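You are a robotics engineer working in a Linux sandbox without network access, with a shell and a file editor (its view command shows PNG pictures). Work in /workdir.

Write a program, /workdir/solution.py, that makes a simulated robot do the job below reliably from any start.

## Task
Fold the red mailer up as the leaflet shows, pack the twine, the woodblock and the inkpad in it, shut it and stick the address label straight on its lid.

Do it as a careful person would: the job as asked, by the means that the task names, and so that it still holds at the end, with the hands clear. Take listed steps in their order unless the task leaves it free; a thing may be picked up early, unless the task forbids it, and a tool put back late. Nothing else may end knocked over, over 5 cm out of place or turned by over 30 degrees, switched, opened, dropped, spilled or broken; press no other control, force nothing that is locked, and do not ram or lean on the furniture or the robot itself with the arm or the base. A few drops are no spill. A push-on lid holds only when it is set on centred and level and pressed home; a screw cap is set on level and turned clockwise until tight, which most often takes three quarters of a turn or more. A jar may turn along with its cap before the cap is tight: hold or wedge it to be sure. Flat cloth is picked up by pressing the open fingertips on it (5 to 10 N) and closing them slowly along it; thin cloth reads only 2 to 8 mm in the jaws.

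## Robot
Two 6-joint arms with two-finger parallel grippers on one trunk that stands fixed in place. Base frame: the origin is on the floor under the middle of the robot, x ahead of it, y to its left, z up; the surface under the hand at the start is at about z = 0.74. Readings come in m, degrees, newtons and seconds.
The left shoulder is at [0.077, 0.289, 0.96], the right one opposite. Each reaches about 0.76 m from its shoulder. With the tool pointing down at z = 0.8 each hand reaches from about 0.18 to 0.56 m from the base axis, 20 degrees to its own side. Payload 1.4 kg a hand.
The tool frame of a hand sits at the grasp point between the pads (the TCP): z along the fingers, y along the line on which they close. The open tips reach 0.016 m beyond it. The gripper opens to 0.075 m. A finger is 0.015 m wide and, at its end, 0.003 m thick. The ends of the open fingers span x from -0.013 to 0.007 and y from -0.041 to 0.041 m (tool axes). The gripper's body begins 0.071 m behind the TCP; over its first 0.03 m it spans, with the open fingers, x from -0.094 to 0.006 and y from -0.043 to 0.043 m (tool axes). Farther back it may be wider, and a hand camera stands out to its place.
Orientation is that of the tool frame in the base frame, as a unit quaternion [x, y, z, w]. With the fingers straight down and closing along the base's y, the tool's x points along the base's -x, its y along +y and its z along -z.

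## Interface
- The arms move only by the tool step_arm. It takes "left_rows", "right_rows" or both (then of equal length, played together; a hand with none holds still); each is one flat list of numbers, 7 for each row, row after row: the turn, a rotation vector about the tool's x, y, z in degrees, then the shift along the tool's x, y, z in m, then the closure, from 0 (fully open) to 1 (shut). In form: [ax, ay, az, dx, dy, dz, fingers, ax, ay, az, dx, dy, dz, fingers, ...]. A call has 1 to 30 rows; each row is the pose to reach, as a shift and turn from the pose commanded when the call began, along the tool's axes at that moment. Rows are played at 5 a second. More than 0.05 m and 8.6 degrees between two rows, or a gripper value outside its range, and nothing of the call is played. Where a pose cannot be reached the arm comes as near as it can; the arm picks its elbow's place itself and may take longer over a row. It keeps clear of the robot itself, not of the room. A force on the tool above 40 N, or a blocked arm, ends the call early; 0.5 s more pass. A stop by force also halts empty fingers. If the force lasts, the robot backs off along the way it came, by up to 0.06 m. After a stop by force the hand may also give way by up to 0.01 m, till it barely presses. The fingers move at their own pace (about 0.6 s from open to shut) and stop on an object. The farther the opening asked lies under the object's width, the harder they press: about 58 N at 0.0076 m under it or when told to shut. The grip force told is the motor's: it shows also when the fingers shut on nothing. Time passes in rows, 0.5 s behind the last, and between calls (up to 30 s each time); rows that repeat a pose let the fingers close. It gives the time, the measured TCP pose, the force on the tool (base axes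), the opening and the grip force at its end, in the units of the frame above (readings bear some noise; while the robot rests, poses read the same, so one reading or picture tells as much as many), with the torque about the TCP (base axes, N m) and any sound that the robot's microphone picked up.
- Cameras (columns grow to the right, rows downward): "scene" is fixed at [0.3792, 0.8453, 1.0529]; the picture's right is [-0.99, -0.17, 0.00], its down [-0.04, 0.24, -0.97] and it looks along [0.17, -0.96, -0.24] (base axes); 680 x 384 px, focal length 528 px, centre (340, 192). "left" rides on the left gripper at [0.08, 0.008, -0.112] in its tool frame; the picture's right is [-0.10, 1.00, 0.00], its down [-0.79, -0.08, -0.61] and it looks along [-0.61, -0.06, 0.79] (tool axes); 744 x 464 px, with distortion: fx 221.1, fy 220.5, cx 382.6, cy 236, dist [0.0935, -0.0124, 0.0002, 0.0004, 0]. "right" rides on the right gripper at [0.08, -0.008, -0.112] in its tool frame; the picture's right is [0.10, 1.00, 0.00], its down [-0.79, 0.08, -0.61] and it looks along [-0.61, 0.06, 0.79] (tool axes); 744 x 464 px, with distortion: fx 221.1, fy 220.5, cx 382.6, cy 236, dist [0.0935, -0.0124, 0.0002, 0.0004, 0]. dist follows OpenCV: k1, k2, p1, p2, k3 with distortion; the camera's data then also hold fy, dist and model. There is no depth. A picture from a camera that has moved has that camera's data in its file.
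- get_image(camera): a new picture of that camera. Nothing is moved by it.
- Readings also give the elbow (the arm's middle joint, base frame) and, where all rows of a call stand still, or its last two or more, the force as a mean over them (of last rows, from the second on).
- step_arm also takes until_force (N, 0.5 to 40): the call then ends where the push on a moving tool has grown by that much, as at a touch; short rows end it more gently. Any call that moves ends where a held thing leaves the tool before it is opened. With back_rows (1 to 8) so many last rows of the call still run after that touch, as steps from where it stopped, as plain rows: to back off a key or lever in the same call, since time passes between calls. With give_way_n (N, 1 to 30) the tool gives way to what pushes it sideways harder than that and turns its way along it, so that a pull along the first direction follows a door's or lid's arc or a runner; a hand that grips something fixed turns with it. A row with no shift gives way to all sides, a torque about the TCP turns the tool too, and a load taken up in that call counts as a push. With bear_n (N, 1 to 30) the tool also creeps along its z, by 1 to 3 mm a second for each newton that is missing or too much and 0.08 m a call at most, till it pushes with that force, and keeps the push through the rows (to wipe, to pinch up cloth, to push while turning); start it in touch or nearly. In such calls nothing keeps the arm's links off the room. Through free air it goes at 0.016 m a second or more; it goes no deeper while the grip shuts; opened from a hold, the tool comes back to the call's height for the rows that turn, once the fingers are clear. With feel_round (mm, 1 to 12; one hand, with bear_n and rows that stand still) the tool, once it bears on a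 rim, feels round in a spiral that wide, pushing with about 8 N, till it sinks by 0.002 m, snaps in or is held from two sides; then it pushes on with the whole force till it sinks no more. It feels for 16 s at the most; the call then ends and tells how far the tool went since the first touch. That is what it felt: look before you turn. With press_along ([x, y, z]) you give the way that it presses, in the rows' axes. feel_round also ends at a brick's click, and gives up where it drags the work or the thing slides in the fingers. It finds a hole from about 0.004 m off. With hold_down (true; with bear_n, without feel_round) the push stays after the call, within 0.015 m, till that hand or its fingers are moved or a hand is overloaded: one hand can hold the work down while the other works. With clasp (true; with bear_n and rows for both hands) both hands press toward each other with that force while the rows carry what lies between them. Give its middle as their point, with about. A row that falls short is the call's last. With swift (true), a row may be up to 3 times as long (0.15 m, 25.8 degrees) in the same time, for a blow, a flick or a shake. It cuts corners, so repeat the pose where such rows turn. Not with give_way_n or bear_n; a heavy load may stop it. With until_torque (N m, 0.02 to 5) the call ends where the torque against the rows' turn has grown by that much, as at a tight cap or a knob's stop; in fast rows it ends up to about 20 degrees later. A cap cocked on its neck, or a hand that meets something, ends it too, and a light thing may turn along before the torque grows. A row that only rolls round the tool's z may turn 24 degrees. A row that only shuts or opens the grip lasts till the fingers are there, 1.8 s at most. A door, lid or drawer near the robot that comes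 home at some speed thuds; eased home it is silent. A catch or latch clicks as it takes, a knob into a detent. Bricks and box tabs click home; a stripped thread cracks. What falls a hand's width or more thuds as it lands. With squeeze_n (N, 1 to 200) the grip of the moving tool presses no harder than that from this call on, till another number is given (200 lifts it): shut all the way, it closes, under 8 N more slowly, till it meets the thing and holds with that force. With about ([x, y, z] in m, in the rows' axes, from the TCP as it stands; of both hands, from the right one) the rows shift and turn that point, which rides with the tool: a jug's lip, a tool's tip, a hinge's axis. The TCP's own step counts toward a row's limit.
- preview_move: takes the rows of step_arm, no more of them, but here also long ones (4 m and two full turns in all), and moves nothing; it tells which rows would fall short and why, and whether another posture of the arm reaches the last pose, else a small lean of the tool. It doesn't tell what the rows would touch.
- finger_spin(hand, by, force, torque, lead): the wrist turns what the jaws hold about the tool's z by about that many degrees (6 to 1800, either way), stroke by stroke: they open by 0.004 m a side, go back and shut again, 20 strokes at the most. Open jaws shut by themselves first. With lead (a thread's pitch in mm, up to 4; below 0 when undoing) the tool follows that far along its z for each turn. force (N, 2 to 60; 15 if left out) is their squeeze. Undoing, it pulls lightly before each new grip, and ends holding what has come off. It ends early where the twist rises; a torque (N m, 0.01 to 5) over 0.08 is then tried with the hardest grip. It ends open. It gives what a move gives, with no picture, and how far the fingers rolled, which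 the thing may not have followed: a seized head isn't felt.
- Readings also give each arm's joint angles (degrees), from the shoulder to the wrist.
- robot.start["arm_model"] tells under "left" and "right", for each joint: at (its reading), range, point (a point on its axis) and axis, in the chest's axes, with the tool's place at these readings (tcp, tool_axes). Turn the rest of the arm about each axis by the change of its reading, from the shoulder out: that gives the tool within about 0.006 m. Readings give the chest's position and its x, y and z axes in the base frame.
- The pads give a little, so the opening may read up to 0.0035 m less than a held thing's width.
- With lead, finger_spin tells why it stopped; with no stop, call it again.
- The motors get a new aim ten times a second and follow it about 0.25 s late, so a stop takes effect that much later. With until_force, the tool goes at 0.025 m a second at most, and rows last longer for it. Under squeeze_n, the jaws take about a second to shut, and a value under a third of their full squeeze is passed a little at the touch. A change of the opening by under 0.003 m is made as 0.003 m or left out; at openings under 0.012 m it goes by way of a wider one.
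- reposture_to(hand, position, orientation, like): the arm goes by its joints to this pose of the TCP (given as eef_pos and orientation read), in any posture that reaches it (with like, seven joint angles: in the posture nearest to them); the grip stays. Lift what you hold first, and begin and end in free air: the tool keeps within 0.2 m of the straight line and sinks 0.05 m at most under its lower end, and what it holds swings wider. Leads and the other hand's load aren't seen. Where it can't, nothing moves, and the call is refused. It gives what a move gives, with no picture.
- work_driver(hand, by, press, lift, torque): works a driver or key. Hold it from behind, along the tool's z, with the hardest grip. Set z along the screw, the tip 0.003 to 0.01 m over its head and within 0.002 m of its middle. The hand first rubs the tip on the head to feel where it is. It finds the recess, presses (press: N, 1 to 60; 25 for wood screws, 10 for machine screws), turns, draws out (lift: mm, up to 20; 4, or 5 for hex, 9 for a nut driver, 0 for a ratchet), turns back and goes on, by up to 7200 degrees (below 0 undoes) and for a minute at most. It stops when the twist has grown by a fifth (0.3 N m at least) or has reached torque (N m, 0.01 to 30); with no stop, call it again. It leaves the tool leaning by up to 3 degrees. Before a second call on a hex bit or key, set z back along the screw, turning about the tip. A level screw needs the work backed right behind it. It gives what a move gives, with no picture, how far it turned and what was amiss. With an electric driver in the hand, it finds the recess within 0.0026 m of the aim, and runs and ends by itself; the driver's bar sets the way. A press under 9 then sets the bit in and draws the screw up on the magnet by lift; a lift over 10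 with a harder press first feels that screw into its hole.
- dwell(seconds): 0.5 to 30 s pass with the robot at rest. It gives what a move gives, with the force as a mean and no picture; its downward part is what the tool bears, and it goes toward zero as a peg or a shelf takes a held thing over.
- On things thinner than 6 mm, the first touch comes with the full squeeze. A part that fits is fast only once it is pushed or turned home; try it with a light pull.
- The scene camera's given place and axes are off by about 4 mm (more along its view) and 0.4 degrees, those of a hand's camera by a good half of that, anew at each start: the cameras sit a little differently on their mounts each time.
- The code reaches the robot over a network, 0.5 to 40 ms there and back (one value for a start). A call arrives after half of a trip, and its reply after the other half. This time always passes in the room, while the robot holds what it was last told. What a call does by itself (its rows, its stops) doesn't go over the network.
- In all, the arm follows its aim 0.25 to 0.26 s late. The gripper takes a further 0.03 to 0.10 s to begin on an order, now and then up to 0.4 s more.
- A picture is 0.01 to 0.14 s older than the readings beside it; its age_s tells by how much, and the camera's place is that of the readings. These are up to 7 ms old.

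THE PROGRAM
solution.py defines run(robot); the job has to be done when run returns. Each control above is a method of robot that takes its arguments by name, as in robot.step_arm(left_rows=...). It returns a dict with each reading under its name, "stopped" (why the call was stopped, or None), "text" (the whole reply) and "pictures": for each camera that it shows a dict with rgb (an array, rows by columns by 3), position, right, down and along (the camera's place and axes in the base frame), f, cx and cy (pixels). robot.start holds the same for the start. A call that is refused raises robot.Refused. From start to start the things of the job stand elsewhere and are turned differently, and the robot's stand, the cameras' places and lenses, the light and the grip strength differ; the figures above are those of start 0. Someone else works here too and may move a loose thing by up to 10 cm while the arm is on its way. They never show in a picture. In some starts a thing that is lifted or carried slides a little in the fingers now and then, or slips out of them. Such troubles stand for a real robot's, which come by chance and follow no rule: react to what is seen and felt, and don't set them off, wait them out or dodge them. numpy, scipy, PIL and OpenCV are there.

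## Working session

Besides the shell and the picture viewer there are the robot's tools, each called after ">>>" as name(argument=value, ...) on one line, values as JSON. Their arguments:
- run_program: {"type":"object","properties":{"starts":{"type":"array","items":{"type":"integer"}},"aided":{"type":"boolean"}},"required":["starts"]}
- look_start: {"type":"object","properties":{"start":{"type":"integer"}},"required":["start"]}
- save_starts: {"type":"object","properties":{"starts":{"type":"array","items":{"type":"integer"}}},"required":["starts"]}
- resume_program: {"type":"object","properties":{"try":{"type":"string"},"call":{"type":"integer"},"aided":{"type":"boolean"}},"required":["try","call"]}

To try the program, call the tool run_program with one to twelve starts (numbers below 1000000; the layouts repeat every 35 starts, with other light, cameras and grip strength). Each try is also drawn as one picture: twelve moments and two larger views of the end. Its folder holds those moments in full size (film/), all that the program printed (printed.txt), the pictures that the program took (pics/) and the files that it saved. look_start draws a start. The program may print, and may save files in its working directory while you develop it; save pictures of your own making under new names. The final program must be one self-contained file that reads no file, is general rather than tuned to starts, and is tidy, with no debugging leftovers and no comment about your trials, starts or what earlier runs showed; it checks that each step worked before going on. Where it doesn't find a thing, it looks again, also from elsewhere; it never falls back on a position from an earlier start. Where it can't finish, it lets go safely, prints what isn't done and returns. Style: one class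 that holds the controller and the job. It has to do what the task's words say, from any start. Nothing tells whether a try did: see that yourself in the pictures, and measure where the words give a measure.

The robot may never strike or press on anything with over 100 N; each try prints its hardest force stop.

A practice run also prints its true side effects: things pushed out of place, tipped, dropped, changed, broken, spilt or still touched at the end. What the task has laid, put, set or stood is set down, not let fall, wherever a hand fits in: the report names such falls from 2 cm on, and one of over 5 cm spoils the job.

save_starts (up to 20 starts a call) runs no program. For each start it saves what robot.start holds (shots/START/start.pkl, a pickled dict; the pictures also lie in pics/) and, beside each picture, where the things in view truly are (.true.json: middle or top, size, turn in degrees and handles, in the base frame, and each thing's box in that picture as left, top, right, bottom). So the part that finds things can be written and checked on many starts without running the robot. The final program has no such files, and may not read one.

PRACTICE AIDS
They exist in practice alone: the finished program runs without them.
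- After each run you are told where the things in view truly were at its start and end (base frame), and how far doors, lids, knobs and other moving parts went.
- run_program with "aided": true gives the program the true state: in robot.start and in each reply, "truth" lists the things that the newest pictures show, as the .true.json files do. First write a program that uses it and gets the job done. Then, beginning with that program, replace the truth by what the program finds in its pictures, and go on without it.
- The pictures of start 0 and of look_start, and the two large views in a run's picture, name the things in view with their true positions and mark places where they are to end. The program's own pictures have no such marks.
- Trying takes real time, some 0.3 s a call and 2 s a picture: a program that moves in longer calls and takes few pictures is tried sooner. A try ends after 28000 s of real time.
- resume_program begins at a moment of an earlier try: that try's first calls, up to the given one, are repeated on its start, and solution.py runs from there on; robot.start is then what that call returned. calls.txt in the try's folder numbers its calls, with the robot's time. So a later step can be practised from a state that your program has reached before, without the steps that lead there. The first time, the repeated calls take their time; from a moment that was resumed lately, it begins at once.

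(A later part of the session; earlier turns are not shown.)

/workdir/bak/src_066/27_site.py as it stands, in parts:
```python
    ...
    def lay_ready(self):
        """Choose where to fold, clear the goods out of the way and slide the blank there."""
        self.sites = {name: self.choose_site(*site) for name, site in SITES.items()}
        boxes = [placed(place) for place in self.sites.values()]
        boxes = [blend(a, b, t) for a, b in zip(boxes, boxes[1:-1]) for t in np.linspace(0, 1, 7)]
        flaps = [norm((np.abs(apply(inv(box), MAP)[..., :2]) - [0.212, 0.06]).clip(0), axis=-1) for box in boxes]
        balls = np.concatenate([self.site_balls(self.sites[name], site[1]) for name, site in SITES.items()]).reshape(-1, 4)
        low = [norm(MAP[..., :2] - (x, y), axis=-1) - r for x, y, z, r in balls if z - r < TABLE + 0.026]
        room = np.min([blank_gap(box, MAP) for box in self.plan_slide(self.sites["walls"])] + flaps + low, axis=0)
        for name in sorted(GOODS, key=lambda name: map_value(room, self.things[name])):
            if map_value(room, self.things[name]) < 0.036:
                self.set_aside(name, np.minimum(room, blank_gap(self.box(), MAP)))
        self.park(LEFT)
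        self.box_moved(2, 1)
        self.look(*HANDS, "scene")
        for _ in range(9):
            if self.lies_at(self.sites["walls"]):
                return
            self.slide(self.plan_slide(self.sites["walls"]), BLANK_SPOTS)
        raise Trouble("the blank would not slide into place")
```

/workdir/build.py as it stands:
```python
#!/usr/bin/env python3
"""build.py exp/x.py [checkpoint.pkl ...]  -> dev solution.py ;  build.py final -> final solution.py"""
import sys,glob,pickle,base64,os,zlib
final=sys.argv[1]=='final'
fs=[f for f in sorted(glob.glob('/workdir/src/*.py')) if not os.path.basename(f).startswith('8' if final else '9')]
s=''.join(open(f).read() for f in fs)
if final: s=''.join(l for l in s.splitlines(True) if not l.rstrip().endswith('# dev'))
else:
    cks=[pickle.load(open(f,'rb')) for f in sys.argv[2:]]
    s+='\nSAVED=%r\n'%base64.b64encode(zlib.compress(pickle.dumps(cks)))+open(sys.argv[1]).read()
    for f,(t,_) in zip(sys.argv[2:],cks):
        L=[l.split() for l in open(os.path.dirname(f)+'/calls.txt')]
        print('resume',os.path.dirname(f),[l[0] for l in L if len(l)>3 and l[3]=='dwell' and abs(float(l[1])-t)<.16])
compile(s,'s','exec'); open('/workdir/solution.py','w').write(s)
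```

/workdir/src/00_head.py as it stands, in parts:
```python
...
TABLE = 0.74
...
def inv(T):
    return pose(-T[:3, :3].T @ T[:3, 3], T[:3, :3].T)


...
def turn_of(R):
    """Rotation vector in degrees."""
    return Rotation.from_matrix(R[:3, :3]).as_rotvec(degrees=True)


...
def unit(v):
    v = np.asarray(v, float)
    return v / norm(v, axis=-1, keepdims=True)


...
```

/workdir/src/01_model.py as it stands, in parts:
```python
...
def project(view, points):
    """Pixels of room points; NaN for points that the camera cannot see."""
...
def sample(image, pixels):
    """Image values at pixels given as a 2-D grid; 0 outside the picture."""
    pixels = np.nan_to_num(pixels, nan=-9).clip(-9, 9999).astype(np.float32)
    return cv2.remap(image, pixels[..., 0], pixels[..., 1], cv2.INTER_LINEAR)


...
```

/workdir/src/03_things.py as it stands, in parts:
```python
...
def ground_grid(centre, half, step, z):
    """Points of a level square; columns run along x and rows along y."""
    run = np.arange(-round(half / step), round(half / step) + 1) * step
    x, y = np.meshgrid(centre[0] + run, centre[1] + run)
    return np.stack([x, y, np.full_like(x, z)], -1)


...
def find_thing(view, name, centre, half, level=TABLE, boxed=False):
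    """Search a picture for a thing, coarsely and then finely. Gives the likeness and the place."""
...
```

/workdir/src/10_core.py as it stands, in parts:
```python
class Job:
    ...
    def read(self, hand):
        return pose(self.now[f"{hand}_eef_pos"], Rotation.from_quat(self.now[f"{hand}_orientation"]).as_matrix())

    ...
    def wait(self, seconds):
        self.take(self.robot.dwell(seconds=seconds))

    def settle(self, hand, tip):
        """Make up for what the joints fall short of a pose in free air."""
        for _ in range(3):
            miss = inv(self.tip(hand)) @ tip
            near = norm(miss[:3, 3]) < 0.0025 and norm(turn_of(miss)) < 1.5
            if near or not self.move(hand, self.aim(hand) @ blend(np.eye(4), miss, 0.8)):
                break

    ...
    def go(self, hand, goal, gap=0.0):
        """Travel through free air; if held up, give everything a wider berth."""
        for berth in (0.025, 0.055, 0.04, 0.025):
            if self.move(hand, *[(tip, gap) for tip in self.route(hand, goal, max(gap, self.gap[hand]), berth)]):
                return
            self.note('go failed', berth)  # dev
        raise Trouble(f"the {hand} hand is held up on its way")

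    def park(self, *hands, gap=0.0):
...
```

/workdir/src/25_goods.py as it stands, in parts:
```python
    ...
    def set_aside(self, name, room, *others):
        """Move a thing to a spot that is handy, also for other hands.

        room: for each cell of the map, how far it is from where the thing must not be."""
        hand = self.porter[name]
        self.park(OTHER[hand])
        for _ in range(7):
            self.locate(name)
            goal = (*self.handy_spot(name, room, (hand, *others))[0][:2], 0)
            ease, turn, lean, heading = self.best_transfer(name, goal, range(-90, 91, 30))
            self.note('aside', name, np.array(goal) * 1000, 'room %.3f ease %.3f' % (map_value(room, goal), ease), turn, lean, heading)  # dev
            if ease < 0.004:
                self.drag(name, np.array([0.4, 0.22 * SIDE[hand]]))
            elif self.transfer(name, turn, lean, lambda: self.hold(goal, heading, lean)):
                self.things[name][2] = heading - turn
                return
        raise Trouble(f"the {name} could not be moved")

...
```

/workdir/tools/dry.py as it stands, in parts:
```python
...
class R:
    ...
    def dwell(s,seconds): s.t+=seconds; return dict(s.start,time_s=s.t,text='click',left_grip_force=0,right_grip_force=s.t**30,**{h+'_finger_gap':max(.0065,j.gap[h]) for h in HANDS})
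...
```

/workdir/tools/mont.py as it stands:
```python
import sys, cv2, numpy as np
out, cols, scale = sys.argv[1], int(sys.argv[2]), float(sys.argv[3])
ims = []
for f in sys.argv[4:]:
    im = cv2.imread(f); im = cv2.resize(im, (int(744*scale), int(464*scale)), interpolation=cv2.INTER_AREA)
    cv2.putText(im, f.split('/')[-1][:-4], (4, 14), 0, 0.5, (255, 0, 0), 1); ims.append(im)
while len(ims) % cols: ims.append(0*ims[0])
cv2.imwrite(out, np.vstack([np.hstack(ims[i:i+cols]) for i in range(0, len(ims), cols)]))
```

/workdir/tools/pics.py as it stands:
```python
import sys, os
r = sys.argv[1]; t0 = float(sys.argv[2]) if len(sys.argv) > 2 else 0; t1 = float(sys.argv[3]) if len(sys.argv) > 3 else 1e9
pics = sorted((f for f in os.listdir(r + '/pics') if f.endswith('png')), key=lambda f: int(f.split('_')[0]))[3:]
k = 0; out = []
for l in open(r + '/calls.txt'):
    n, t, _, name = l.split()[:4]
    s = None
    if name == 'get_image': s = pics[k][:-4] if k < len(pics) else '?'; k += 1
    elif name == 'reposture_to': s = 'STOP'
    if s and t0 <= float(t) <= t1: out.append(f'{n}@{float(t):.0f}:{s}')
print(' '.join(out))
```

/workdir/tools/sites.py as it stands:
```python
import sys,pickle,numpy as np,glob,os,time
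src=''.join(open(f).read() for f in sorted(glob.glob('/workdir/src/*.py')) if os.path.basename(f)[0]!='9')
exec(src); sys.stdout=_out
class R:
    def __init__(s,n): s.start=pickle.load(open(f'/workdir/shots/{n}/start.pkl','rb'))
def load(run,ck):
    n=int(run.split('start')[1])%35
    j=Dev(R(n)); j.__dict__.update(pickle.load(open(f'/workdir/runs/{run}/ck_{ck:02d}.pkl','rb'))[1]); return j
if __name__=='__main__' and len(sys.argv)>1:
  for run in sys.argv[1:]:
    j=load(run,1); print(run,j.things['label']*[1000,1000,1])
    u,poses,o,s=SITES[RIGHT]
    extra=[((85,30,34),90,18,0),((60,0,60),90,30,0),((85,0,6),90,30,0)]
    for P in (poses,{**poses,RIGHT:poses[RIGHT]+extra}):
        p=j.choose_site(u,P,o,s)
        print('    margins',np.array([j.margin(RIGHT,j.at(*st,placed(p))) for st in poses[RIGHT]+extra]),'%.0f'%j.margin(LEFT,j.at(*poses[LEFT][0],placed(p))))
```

>>> run_program(starts=[523,498], aided=true)

```text
start 523: the program ran to its end; ended at 834 s after 528 calls; force stops 0; side effects: none; picture: runs/109_start523/film.png
truly, at the start (base frame, m): red mailer middle [0.284, -0.236, 0.741], turned -103.0 degrees; twine middle [0.422, 0.032, 0.749], turned 81.0 degrees; red mailer inside top [0.288, -0.237, 0.743], turned -103.0 degrees; woodblock middle [0.305, 0.047, 0.749], turned 85.0 degrees; inkpad middle [0.477, -0.094, 0.749], turned -172.0 degrees; address label middle [0.079, -0.589, 0.815], turned -140.0 degrees; red mailer left inner wall middle [0.325, -0.059, 0.741], turned to 0.0 degrees (shut 90.0, open 0.0); red mailer left wall top middle [0.318, -0.09, 0.741], turned to 0.0 degrees (shut 90.0, open 0.0); red mailer left front ear middle [0.227, -0.11, 0.741], turned to -0.0 degrees (shut 90.0, open 0.0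); red mailer left outer wall middle [0.311, -0.122, 0.741], turned to -0.0 degrees (shut 90.0, open 0.0); red mailer right back ear middle [0.342, -0.362, 0.741], turned to 0.0 degrees (shut 90.0, open 0.0); red mailer right wall top middle [0.25, -0.382, 0.741], turned to 0.0 degrees (shut 90.0, open 0.0); red mailer right inner wall middle [0.243, -0.413, 0.741], turned to 0.0 degrees (shut 90.0, open 0.0); red mailer right outer wall middle [0.258, -0.351, 0.741], turned to -0.0 degrees (shut 90.0, open 0.0); red mailer right lid wing middle [0.428, -0.37, 0.741], turned to 0.0 degrees (shut 90.0, open 0.0); leaflet middle [0.526, -0.509, 0.873], turned -137.0 degrees
truly, at the end (base frame, m): red mailer middle [0.428, -0.059, 0.741], turned -105.0 degrees; twine middle [0.448, -0.085, 0.752], turned 137.0 degrees; red mailer inside top [0.432, -0.06, 0.743], turned -105.0 degrees; woodblock middle [0.434, -0.029, 0.752], turned 165.0 degrees; inkpad middle [0.402, -0.075, 0.752], turned -15.0 degrees; address label middle [0.079, -0.589, 0.815], turned -140.0 degrees; red mailer tuck flap middle [0.518, -0.083, 0.93], turned to 1.4 degrees (shut 90.0, open 0.0); red mailer lid middle [0.498, -0.078, 0.852], turned to -15.1 degrees (shut 90.0, open 0.0); red mailer left wall top middle [0.45, 0.023, 0.8], turned to 85.5 degrees (shut 90.0, open 0.0); red mailer left lid wing middle [0.523, 0.017, 0.853], turned to 0.4 degrees (shut 90.0, open 0.0); red mailer front wall middle [0.374, -0.045, 0.77], turned to 89.6 degrees (shut 90.0, open 0.0); red mailer right wall top middle [0.406, -0.142, 0.8], turned to 82.5 degrees (shut 90.0, open 0.0); red mailer left inner wall middle [0.449, 0.019, 0.772], turned to 93.8 degrees (shut 90.0, open 0.0); red mailer right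 lid wing middle [0.473, -0.173, 0.853], turned to -1.0 degrees (shut 90.0, open 0.0); red mailer left outer wall middle [0.451, 0.026, 0.771], turned to 89.5 degrees (shut 90.0, open 0.0); red mailer back wall middle [0.483, -0.074, 0.771], turned to 89.3 degrees (shut 90.0, open 0.0)
truly, parts that move: red mailer left inner wall turns from 90 (shut) to 0 (open) degrees: 0 at the start, 0 to 102.6 on the way, 93.8 at the end; red mailer left wall top turns from 90 (shut) to 0 (open) degrees: 0 at the start, 0 to 99.1 on the way, 85.5 at the end; red mailer left front ear turns from 90 (shut) to 0 (open) degrees: -0 at the start, -45.6 to 158.7 on the way, 89.5 at the end; red mailer left outer wall turns from 90 (shut) to 0 (open) degrees: -0 at the start, -0 to 90.4 on the way, 89.5 at the end; red mailer right back ear turns from 90 (shut) to 0 (open) degrees: 0 at the start, -46.8 to 157.7 on the way, 89.5 at the end; red mailer right wall top turns from 90 (shut) to 0 (open) degrees: 0 at the start, -0.2 to 99.2 on the way, 82.5 at the end; red mailer right inner wall turns from 90 (shut) to 0 (open) degrees: 0 at the start, 0 to 111.1 on the way, 96.7 at the end; red mailer right outer wall turns from 90 (shut) to 0 (open) degrees: -0 at the start, -0.3 to 90.4 on the way, 89.6 at the end

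start 498: the program ran to its end; ended at 619 s after 423 calls; force stops 0; side effects: none; picture: runs/109_start498/film.png
truly, at the start (base frame, m): red mailer middle [0.47, -0.074, 0.741], turned -114.0 degrees; twine middle [0.405, 0.149, 0.749], turned -34.0 degrees; red mailer inside top [0.474, -0.075, 0.743], turned -114.0 degrees; woodblock middle [0.574, 0.284, 0.749], turned -128.0 degrees; inkpad middle [0.771, 0.209, 0.749], turned 106.0 degrees; address label middle [0.645, -0.359, 0.815], turned -66.0 degrees; red mailer right front ear middle [0.349, -0.14, 0.741], turned to -0.0 degrees (shut 90.0, open 0.0); red mailer front wall middle [0.392, -0.039, 0.741], turned to 0.0 degrees (shut 90.0, open 0.0); red mailer right outer wall middle [0.422, -0.181, 0.741], turned to -0.0 degrees (shut 90.0, open 0.0); red mailer right wall top middle [0.409, -0.211, 0.741], turned to 0.0 degrees (shut 90.0, open 0.0); red mailer right inner wall middle [0.396, -0.24, 0.741], turned to 0.0 degrees (shut 90.0, open 0.0); red mailer right back ear middle [0.503, -0.208, 0.741], turned to 0.0 degrees (shut 90.0, open 0.0); red mailer left front ear middle [0.438, 0.061, 0.741], turned to -0.0 degrees (shut 90.0, open 0.0); red mailer back wall middle [0.548, -0.108, 0.741], turned to -0.0 degrees (shut 90.0, open 0.0); red mailer left outer wall middle [0.518, 0.034, 0.741], turned to -0.0 degrees (shut 90.0, open 0.0); red mailer left wall top middle [0.531, 0.063, 0.741], turned to 0.0 degrees (shut 90.0, open 0.0)
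truly, at the end (base frame, m): red mailer middle [0.455, 0.032, 0.741], turned -100.0 degrees; twine middle [0.474, 0.007, 0.752], turned 16.0 degrees; red mailer inside top [0.459, 0.031, 0.743], turned -100.0 degrees; woodblock middle [0.458, 0.062, 0.752], turned 170.0 degrees; inkpad middle [0.431, 0.013, 0.752], turned -9.0 degrees; address label middle [0.645, -0.359, 0.815], turned -66.0 degrees; red mailer tuck flap middle [0.544, 0.016, 0.93], turned to 1.1 degrees (shut 90.0, open 0.0); red mailer lid middle [0.525, 0.02, 0.853], turned to -13.7 degrees (shut 90.0, open 0.0); red mailer right lid wing middle [0.508, -0.077, 0.854], turned to -0.1 degrees (shut 90.0, open 0.0); red mailer left lid wing middle [0.542, 0.117, 0.854], turned to 0.2 degrees (shut 90.0, open 0.0); red mailer right wall top middle [0.44, -0.052, 0.8], turned to 80.6 degrees (shut 90.0, open 0.0); red mailer left wall top middle [0.469, 0.116, 0.8], turned to 85.8 degrees (shut 90.0, open 0.0); red mailer front wall middle [0.399, 0.042, 0.77], turned to 90.0 degrees (shut 90.0, open 0.0); red mailer back wall middle [0.511, 0.022, 0.771], turned to 89.2 degrees (shut 90.0, open 0.0); red mailer right inner wall middle [0.441, -0.048, 0.772], turned to 98.6 degrees (shut 90.0, open 0.0); red mailer right outer wall middle [0.439, -0.055, 0.771], turned to 89.6 degrees (shut 90.0, open 0.0)
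truly, parts that move: red mailer right front ear turns from 90 (shut) to 0 (open) degrees: -0 at the start, -45.2 to 165.9 on the way, 89.5 at the end; red mailer front wall turns from 90 (shut) to 0 (open) degrees: 0 at the start, 0 to 153.2 on the way, 90 at the end; red mailer right outer wall turns from 90 (shut) to 0 (open) degrees: -0 at the start, -0 to 90.5 on the way, 89.6 at the end; red mailer right wall top turns from 90 (shut) to 0 (open) degrees: 0 at the start, -0.2 to 98.9 on the way, 80.6 at the end; red mailer right inner wall turns from 90 (shut) to 0 (open) degrees: 0 at the start, 0 to 109.7 on the way, 98.6 at the end; red mailer right back ear turns from 90 (shut) to 0 (open) degrees: 0 at the start, -38.2 to 164.3 on the way, 89.5 at the end; red mailer left front ear turns from 90 (shut) to 0 (open) degrees: -0 at the start, -45.2 to 166.1 on the way, 89.5 at the end; red mailer back wall turns from 90 (shut) to 0 (open) degrees: -0 at the start, -0.1 to 151 on the way, 89.2 at the end
```

```bash
cd /workdir && grep -E "aside|drag|pack|site|BUMP|=====  *[17]|REACH|!!" runs/109_start523/log.txt | grep -v click | cut -c1-150; echo; sed -n '/===== 9/,$p' runs/109_start498/log.txt | cut -c1-150
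```

```text
[69] ===== 1 lay the blank ready real 62
[69] site [390 -135 1] -0.013
[69] site [430 -45 -80] 0.019
[69] site [430 -55 -100] 0.020
[69] site [430 -60 -105] 0.018
[82] aside twine [555 -40 0] room 0.030 ease 0.053 320 34 0
[112] aside woodblock [265 -575 0] room 0.052 ease 0.074 0 20 -90
[139] aside inkpad [275 -665 0] room 0.115 ease 0.045 0 20 -60
   !![452] the right forearm leant on something, up to 5 N raise_side<fold_side<f
   !![454] the right forearm leant on something, up to 5 N raise_side<fold_side<f
[580] ===== 7 pack the twine real 719
[585] pack twine ease -0.018 280 34
[585] site [393 -206 -105] 0.025
   BUMP[600] [-39 -146 0] False shift<leave_box<bring_
[617] aside twine [380 130 0] room 0.043 ease 0.024 320 34 -90
   BUMP[648] [35 147 0] False shift<leave_box<bring_
[664] pack twine ease 0.064 280 34
[689] pack twine ease 0.011 340 45
[692] ===== 8 pack the woodblock real 828
[702] aside woodblock [265 -85 0] room 0.053 ease 0.026 180 20 90
[740] pack woodblock ease 0.038 180 34
[761] pack woodblock ease -0.001 180 34
[764] ===== 9 pack the inkpad real 892
[773] aside inkpad [265 -85 0] room 0.053 ease 0.039 270 20 90
[809] pack inkpad ease 0.030 270 14
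[832] pack inkpad ease 0.003 270 14

[531] ===== 9 pack the inkpad real 659
[536]  seen inkpad 0.96 [765 206] err [-6 -3] -4 z749 tilt0
[536] pack inkpad ease -0.031 0 52
[539]  seen inkpad 0.96 [767 208] err [-4 -1] -2 z749 tilt0
[539] aside inkpad [535 235 0] room 0.086 ease -0.037 0 52 -60
[539] drag inkpad [0 359 56] [15 17 39 57 40 41]
[546]  seen inkpad 0.78 [768 206] err [-3 -3] -20 z749 tilt0
[549] drag grip:    |l [-230 292 6] F[-1 -7 2] g33.7/51
[549]    tip [11 -1 8] [83 -1 -56] [2 100 0]
[556]  seen inkpad 0.97 [694 209] err [-9 -1] 1 z749 tilt0
[556] aside inkpad [535 230 0] room 0.081 ease 0.009 0 34 -90
[559]  seen inkpad 0.11 [715 164] err [12 -46] 5 z749 tilt0
[559]  seen inkpad 0.23 [708 173] err [5 -37] 14 z749 tilt0
[559]  seen inkpad 0.23 [701 181] err [-2 -29] 14 z749 tilt0
[559] lost:    |l [-218 214 59] F[1 -10 1] g60.4/0
[564]  seen inkpad 0.96 [685 210] err [-18 -0] 2 z749 tilt0
[564] aside inkpad [535 230 0] room 0.081 ease 0.028 0 34 -90
[568]  seen inkpad 0.87 [706 210] err [3 -0] 1 z749 tilt0
[568] REACH left [8 84 14 44 93 5] -15.95071388474324 pick_up<transfer<set_a
[569] REACH left [8 87 14 41 93 5] -12.86787843745344 settle<pick_up<transfe
[570] REACH left [8 87 14 41 93 5] -14.78650803319842 settle<pick_up<transfe
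[571] REACH left [8 87 14 40 93 5] -13.099159195501498 settle<pick_up<transfe
[573] gripped:    |l [-224 224 4] F[0 2 -1] g33.0/51
[573] REACH left [8 83 14 45 93 5] -16.73167666366583 pick_up<transfer<set_a
[574] lifted:    |l [-222 221 36] F[-1 8 -1] g33.0/51
[583] down:    |l [-210 48 1] F[-0 2 2] g33.0/51
[588]  seen inkpad 0.90 [535 235] err [-4 -0] 0 z749 tilt0
[588] pack inkpad ease 0.037 0 14
[596]  seen inkpad 0.86 [535 233] err [-4 -2] 0 z749 tilt0
[601] gripped:    |l [-214 48 2] F[-1 -0 0] g33.0/51
[602] lifted:    |l [-215 47 37] F[0 -1 -1] g33.0/51
[611] down:    |l [23 -22 5] F[1 -1 2] g33.0/51
[616]  seen inkpad 0.81 [429 12] err [-2 -1] 0 z752 tilt0
[616] pack inkpad ease 0.001 270 14
[618] END real 751: front 90 back 89 lid -14 Ltop 86 Router 90 Rtop 81 Rinner 99  
  rel twi [21 23 12] 116 t0 woo [-30 -2 12] -90 t0 ink [23 -20 12] 91 t0 add [352 255 75] 34 t0
```

```bash
cd /workdir && cat > /tmp/t498.py <<'EOF'
import sys; sys.argv=sys.argv[:1]
exec(open('/workdir/tools/sites.py').read())
V,L=pickle.load(open('/workdir/runs/109_start498/looks.pkl','rb'))
ims=[]
for v in V:
    if 545<v['t']<570 and v['camera']=='left':
        v['rgb']=cv2.imdecode(v['jpg'],1)[:,:,::-1].astype(np.float32)
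        t=v['T'].get('inkpad'); c=np.array(t['centre'][:2])
        out=[]
        for h,off in ((0.012,0),(0.035,0),(0.035,-0.009),(0.035,-0.018)):
            l,p=find_thing(v,'inkpad',c+[off,0],h); out.append('%.2f %s'%(l,1000*(p[:2]-c)))
        print('%.0f'%v['t'],out,'elev %.0f'%np.degrees(np.arcsin(unit(v['pose'][:3,3]-[*c,TABLE+.018])[2])))
        g=sample(v['rgb'],project(v,ground_grid(c,0.07,0.0005,TABLE+.018)))
        ims.append(g[::-1,:,::-1].clip(0,255).astype(np.uint8))
cv2.imwrite('/tmp/m.png',np.hstack(ims))
EOF
python3 /tmp/t498.py
```

```text
546 ['0.77 [-4 -3]', '0.77 [-4 -3]', '0.77 [-4 -3]', '0.77 [-4 -3]'] elev 9
556 ['0.96 [-9 -2]', '0.96 [-9 -2]', '0.96 [-9 -2]', '0.96 [-9 -2]'] elev 36
559 ['-0.01 [1 21]', '0.10 [12 -45]', '0.10 [12 -45]', '0.32 [-63 45]'] elev 36
564 ['0.95 [-18 -1]', '0.95 [-18 -1]', '0.95 [-18 -1]', '0.95 [-18 -1]'] elev 36
568 ['0.86 [4 -1]', '0.86 [4 -1]', '0.86 [4 -1]', '0.86 [4 -1]'] elev 33
```

View /tmp/m.png

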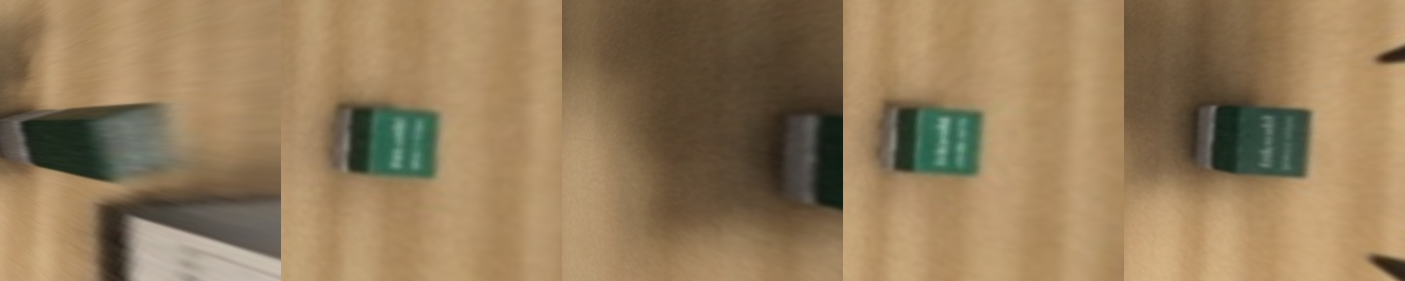

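```bash
cd /workdir && sed -n 92,143p src/00_head.py; cat src/02_state.py; cat > /tmp/t.py <<'EOF'
import sys; sys.argv=sys.argv[:1]
exec(open('/workdir/tools/sites.py').read())
V,L=pickle.load(open('/workdir/runs/109_start498/looks.pkl','rb'))
for v in V:
    if 535<v['t']<570 and v['camera']=='left':
        print('%.0f'%v['t'],v['q'],v['lag'],1000*(inv(v['given'])@v['pose'])[:3,3],turn_of(inv(v['given'])@v['pose']))
EOF
python3 /tmp/t.py
```

```text
def arm_base(hand):
    return np.array([0.06, 0.3 * SIDE[hand], 0.96])


def arm_chain(hand, q):
    """Points on the six joint axes, the axes, and the tool's pose."""
    s = SIDE[hand]
    R = rot("z", -s * q[0])
    points, axes = [arm_base(hand)], [-s * UP]
    for link, angle in (([SHOULDER, 0, 0], q[1]), ([0, 0, UPPER], q[2]), ([-FORE_OFF, 0, FORE], q[3])):
        points.append(points[-1] + R @ link)
        axes.append(R[:, 1])
        R = R @ rot("y", angle)
    points += [points[-1] + WRIST * R[:, 2]] * 2
    axes.append(-s * R[:, 0])
    R = R @ rot("x", -s * (q[4] - 90))
    axes.append(-s * R[:, 2])
    R = R @ rot("z", -s * q[5])
    return np.array(points), np.array(axes), pose(points[-1] + R @ [HAND_OFF, 0, HAND], R)


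def arm_angles(hand, T):
    """Joint angles for a tool pose, and how many degrees they stay inside their ranges."""
    s = SIDE[hand]
    wrist = apply(T, [-HAND_OFF, 0, -HAND]) - arm_base(hand)
    heading = np.degrees(np.arctan2(wrist[1], wrist[0]))
    R = rot("z", -heading) @ T[:3, :3]
    pitch = np.degrees(np.arctan2(R[0, 2], R[2, 2])) % 360
    swing = np.degrees(np.arcsin(np.clip(-R[1, 2], -1, 1)))
    roll = np.degrees(np.arctan2(R[1, 0], R[1, 1]))
    out = np.hypot(*wrist[:2]) - SHOULDER - WRIST * np.sin(np.radians(pitch))
    up = wrist[2] - WRIST * np.cos(np.radians(pitch))
    fore = np.hypot(FORE, FORE_OFF)
    cosine = (out ** 2 + up ** 2 - UPPER ** 2 - fore ** 2) / (2 * UPPER * fore)
    bend = np.arccos(np.clip(cosine, -1, 1))
    lift = np.degrees(np.arctan2(out, up) - np.arctan2(fore * np.sin(bend), UPPER + fore * np.cos(bend)))
    elbow = np.degrees(bend + np.arctan2(FORE_OFF, FORE))
    q = np.array([-s * heading, lift, elbow, pitch - lift - elbow, 90 - s * swing, -s * roll])
    margin = min((q - Q_LOW).min(), (Q_HIGH - q).min(), np.degrees(bend) - 12 - 100 * max(cosine - 1, 0))
    return q, margin


def within_reach(hand, T):
    """A tool pose, turned a little about the fingertips if a joint would be at its limit."""
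    for _ in range(16):
        if arm_angles(hand, T)[1] > 1:
            return T
        T = max((T @ pose(TIP, rot(axis, step)) @ pose(-TIP) for axis in "xyz" for step in (-1.5, 1.5)),
                key=lambda near: arm_angles(hand, near)[1])
    raise Trouble(f"the {hand} arm cannot reach that far")


# The estimate: errors of each arm, of the scene camera, the mailer's pose and its creases (degrees and mm).
# An arm has joint offsets, camera turn and shift, base turn and shift, shoulder length and joint sag.
ARM_SPREAD = np.r_[[1, 1, 1, 3, 3, 3], [0.25] * 3, [2.5] * 3, [0.4, 0.6, 0.01], [9, 4, 4], [2], [0.05, 0.1, 0.2]]
ARM_USUAL = np.r_[[0] * 12, [0, -0.8, 0], [0] * 4, [0.05, 0.05, 0.42]]
PART = {"left": slice(0, 22), "right": slice(22, 44), "scene": slice(44, 50), "box": slice(50, 56)}
CREASE_AT = {name: 56 + i for i, name in enumerate(CREASES)}
LINK_MASS = np.array([1.3, 0.9, 0.45, 0.4, 0.7])


def camera_mount(hand):
    s = SIDE[hand]
    axes = np.array([[-0.0975 * s, 0.9952, 0], [-0.787, -0.0771 * s, -0.6121], [-0.6092, -0.0597 * s, 0.7908]])
    return pose([0.0795, 0.0078 * s, -0.112], Rotation.from_matrix(axes.T).as_matrix())


def true_tool(hand, errors, q):
    """Where the tool really is when the motors read the angles q."""
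    points, axes, T = arm_chain(hand, q)
    centres = np.r_[(points[1:5] + points[2:6]) / 2, [apply(T, [-HAND_OFF, 0, -0.09])]]
    q = q + errors[:6]
    for j in (1, 2, 3):
        lever = LINK_MASS[j - 1:] @ (centres[j - 1:] - points[j])
        q[j] += errors[18 + j] * 9.81 * (lever[0] * axes[j, 1] - lever[1] * axes[j, 0])
    shift = (errors[15:18] + errors[18] * unit(points[1] - points[0])) / 1000
    return pose(points[0] + shift, turned(errors[12:15])) @ pose(-points[0]) @ arm_chain(hand, q)[2]


class Trouble(Exception):
    """A step of the job could not be done."""


536 [11 53 50 33 97 9] [-0 -0 0 0 -0 -0] [3 -5 -5] [4 -1 1]
536 [11 53 50 33 97 9] [-0 -0 0 0 -0 -0] [3 -5 -5] [4 -1 1]
539 [10 54 47 35 97 9] [-0 -0 1 -0 -0 -0] [2 -4 -5] [4 -1 1]
546 [9 80 35 5 97 6] [-0 1 -1 0 -0 -0] [3 -6 -8] [4 -1 1]
556 [11 33 85 19 97 9] [-0 0 -1 1 -0 0] [3 -4 -5] [4 -1 1]
559 [9 74 29 38 93 6] [-0 0 -0 1 -0 -0] [3 -3 -5] [3 -1 1]
564 [11 33 85 19 97 10] [-0 -0 -0 0 -0 0] [4 -4 -5] [4 -1 1]
568 [9 68 41 33 94 7] [-0 1 -2 2 -0 -0] [3 -3 -5] [4 -1 1]
```

```bash
cd /workdir && cat > /tmp/t.py <<'EOF'
import sys; sys.argv=sys.argv[:1]
exec(open('/workdir/tools/sites.py').read())
V,L=pickle.load(open('/workdir/runs/109_start498/looks.pkl','rb')); ims=[]
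for v in V:
    if 557<v['t']<570 and v['camera']=='left':
        im=cv2.imdecode(v['jpg'],1); c=np.array(v['T']['inkpad']['centre'])+[0,0,.009]
        cv2.circle(im,tuple(project(v,c).astype(int)),3,(255,0,255),-1); ims.append(im[:,150:600])
        print(v['t'],1000*v['pose'][:3,3],1000*v['pose'][:3,2],1000*v['given'][:3,2],[k for k in v])
cv2.imwrite('/tmp/m.png',np.hstack(ims))
EOF
python3 /tmp/t.py; python3 tools/pics.py runs/109_start498 555 570; awk '$2>555 && $2<570' runs/109_start498/calls.txt | tr '\n' ';'
```

```text
559.2 [561 223 861] [952 -111 -286] [969 -101 -228] ['pose', 'centre', 'focal', 'dist', 'camera', 'given', 'slack', 'q', 'lag', 'n', 'jpg', 't', 'T']
564.0 [453 217 942] [976 -63 -210] [988 -52 -148] ['pose', 'centre', 'focal', 'dist', 'camera', 'given', 'slack', 'q', 'lag', 'n', 'jpg', 't', 'T']
567.5 [549 223 858] [950 -93 -299] [968 -83 -238] ['pose', 'centre', 'focal', 'dist', 'camera', 'given', 'slack', 'q', 'lag', 'n', 'jpg', 't', 'T']
374@556:416_left 376@559:418_left 379@564:421_left 381@568:423_left
373 555.5 s step_arm;374 555.5 s get_image;375 559.2 s step_arm;376 559.2 s get_image;377 561.3 s step_arm;378 564.0 s step_arm;379 564.0 s get_image;380 567.5 s step_arm;381 567.5 s get_image;382 569.2 s step_arm;
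```

View /tmp/m.png

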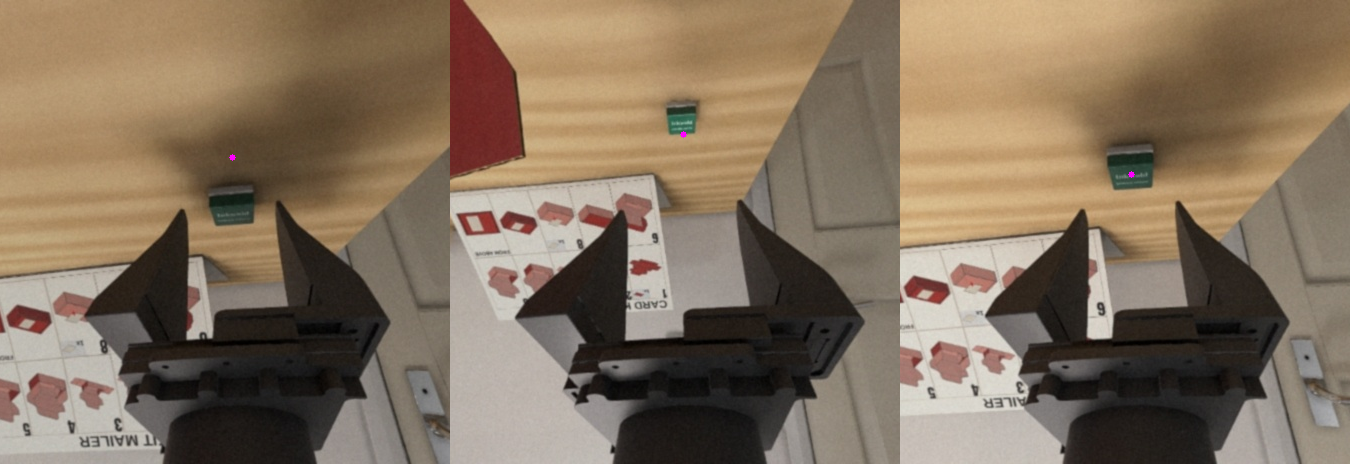

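```bash
cd /workdir && cat > solution.py <<'EOF'
def run(robot):
    def show(r): print([l for l in r["text"].split("\n") if l.startswith(("time", "left_eef", "left_joint", "left_cont", "left_elb")) or not l.startswith(("right", "chest", "left"))])
    show(robot.start)
    for k in range(2):
        r = robot.get_image(camera="left"); print(r["pictures"]["left"]["position"], r["pictures"]["left"]["along"])
        show(robot.dwell(seconds=0.5))
    robot.get_image(camera="left")
EOF
```

```text
(no output)
```

>>> resume_program(try="runs/109_start498", call=375)

```text
start 498: the program ran to its end; ended at 561 s after 5 calls; force stops 0; side effects: none; picture: runs/110_start498/film.png
truly, at the start (base frame, m): red mailer middle [0.47, -0.074, 0.741], turned -114.0 degrees; twine middle [0.405, 0.149, 0.749], turned -34.0 degrees; red mailer inside top [0.474, -0.075, 0.743], turned -114.0 degrees; woodblock middle [0.574, 0.284, 0.749], turned -128.0 degrees; inkpad middle [0.771, 0.209, 0.749], turned 106.0 degrees; address label middle [0.645, -0.359, 0.815], turned -66.0 degrees; red mailer right front ear middle [0.349, -0.14, 0.741], turned to -0.0 degrees (shut 90.0, open 0.0); red mailer front wall middle [0.392, -0.039, 0.741], turned to 0.0 degrees (shut 90.0, open 0.0); red mailer right outer wall middle [0.422, -0.181, 0.741], turned to -0.0 degrees (shut 90.0, open 0.0); red mailer right wall top middle [0.409, -0.211, 0.741], turned to 0.0 degrees (shut 90.0, open 0.0); red mailer right inner wall middle [0.396, -0.24, 0.741], turned to 0.0 degrees (shut 90.0, open 0.0); red mailer right back ear middle [0.503, -0.208, 0.741], turned to 0.0 degrees (shut 90.0, open 0.0); red mailer left front ear middle [0.438, 0.061, 0.741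], turned to -0.0 degrees (shut 90.0, open 0.0); red mailer back wall middle [0.548, -0.108, 0.741], turned to -0.0 degrees (shut 90.0, open 0.0); red mailer left outer wall middle [0.518, 0.034, 0.741], turned to -0.0 degrees (shut 90.0, open 0.0); red mailer left wall top middle [0.531, 0.063, 0.741], turned to 0.0 degrees (shut 90.0, open 0.0)
truly, at the end (base frame, m): red mailer middle [0.455, 0.032, 0.741], turned -100.0 degrees; twine middle [0.474, 0.007, 0.752], turned 16.0 degrees; woodblock middle [0.458, 0.062, 0.752], turned 170.0 degrees; inkpad middle [0.703, 0.21, 0.749], turned 86.0 degrees; address label middle [0.645, -0.359, 0.815], turned -66.0 degrees; red mailer left lid wing middle [0.542, 0.117, 0.854], turned to 0.2 degrees (shut 90.0, open 0.0); red mailer left wall top middle [0.469, 0.116, 0.8], turned to 85.8 degrees (shut 90.0, open 0.0); red mailer left outer wall middle [0.47, 0.119, 0.771], turned to 89.5 degrees (shut 90.0, open 0.0); red mailer left inner wall middle [0.469, 0.112, 0.772], turned to 93.5 degrees (shut 90.0, open 0.0); red mailer lid middle [0.525, 0.02, 0.853], turned to -13.7 degrees (shut 90.0, open 0.0); red mailer back wall middle [0.511, 0.022, 0.771], turned to 89.1 degrees (shut 90.0, open 0.0); red mailer tuck flap middle [0.544, 0.016, 0.93], turned to 1.1 degrees (shut 90.0, open 0.0); red mailer right lid wing middle [0.508, -0.077, 0.854], turned to -0.1 degrees (shut 90.0, open 0.0); red mailer right wall top middle [0.44, -0.052, 0.8], turned to 80.6 degrees (shut 90.0, open 0.0); red mailer right outer wall middle [0.439, -0.055, 0.771], turned to 89.6 degrees (shut 90.0, open 0.0); red mailer front wall middle [0.399, 0.042, 0.77], turned to 90.0 degrees (shut 90.0, open 0.0)
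truly, parts that move: red mailer right front ear turns from 90 (shut) to 0 (open) degrees: -0 at the start, -45.2 to 165.9 on the way, 89.5 at the end; red mailer front wall turns from 90 (shut) to 0 (open) degrees: 0 at the start, 0 to 153.2 on the way, 90 at the end; red mailer right outer wall turns from 90 (shut) to 0 (open) degrees: -0 at the start, -0 to 90.5 on the way, 89.6 at the end; red mailer right wall top turns from 90 (shut) to 0 (open) degrees: 0 at the start, -0.2 to 98.9 on the way, 80.6 at the end; red mailer right inner wall turns from 90 (shut) to 0 (open) degrees: 0 at the start, 0 to 109.7 on the way, 98.6 at the end; red mailer right back ear turns from 90 (shut) to 0 (open) degrees: 0 at the start, -38.2 to 164.3 on the way, 89.5 at the end; red mailer left front ear turns from 90 (shut) to 0 (open) degrees: -0 at the start, -45.2 to 166.1 on the way, 89.5 at the end; red mailer back wall turns from 90 (shut) to 0 (open) degrees: -0 at the start, -0.1 to 151 on the way, 89.1 at the end
['time_s: 559.2', 'left_eef_pos: [0.6968, 0.2067, 0.8255]', 'left_contact_force: [-9.6, 1.3, 0.4]', 'left_joint angles: [8.8, 74.1, 0.0, 27.9, 38.8, 93.4, 5.8]', 'left_elbow: [0.331, 0.258, 1.032]']
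[0.5658 0.2195 0.8627] [ 0.9683 -0.101  -0.2283]
['time_s: 560.2', 'left_eef_pos: [0.6931, 0.2075, 0.8209]', 'left_contact_force: [-8.1, 0.7, 1.0]', 'left_joint angles: [8.8, 74.4, 0.0, 27.9, 39.7, 93.4, 5.8]', 'left_elbow: [0.331, 0.258, 1.031]']
[0.5633 0.2198 0.8608] [ 0.964  -0.0995 -0.2464]
['time_s: 561.2', 'left_eef_pos: [0.6944, 0.2071, 0.8229]', 'left_contact_force: [-7.4, 1.3, 0.0]', 'left_joint angles: [8.8, 74.5, 0.0, 27.5, 39.7, 93.4, 5.8]', 'left_elbow: [0.331, 0.258, 1.031]']
```

```bash
cd /workdir && cp bak/final_106.py solution.py; ls runs/110_start498/pics | grep png; python3 tools/mont.py /tmp/m.png 3 0.7 $(ls runs/110_start498/pics/*left.png | tail -3)
```

```text
420_left.png
422_left.png
424_left.png
```

View /tmp/m.png

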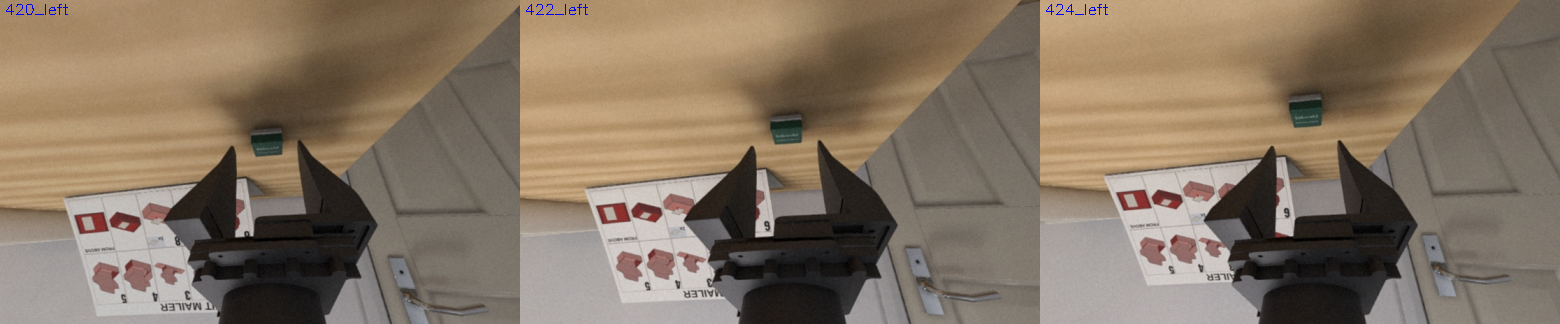

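```bash
cd /workdir && cat > /tmp/e.py <<'EOF'
import sys; sys.path.insert(0,'tools'); from ed import *
sub('10_core',
('''        """Travel through free air; if held up, give everything a wider berth."""
''','''        """Travel through free air, with a wider berth if held up. A nearly straight arm is given time to settle."""
'''),
('''self.gap[hand]), berth)]):
                return
''','''self.gap[hand]), berth)]):
                if self.now[f"{hand}_joint angles"][3] < 45:
                    self.wait(3)
                return
'''))
sub('25_goods',('for _ in range(7):','for _ in range(9):'))
EOF
python3 /tmp/e.py && python3 build.py final && awk 'length>120' solution.py; python3 -m pyflakes solution.py 2>&1 | head; wc solution.py; cp solution.py bak/final_111.py; cp -r src bak/src_111
```

```text
python3.13: No module named pyflakes
  2212  14341 116737 solution.py
```

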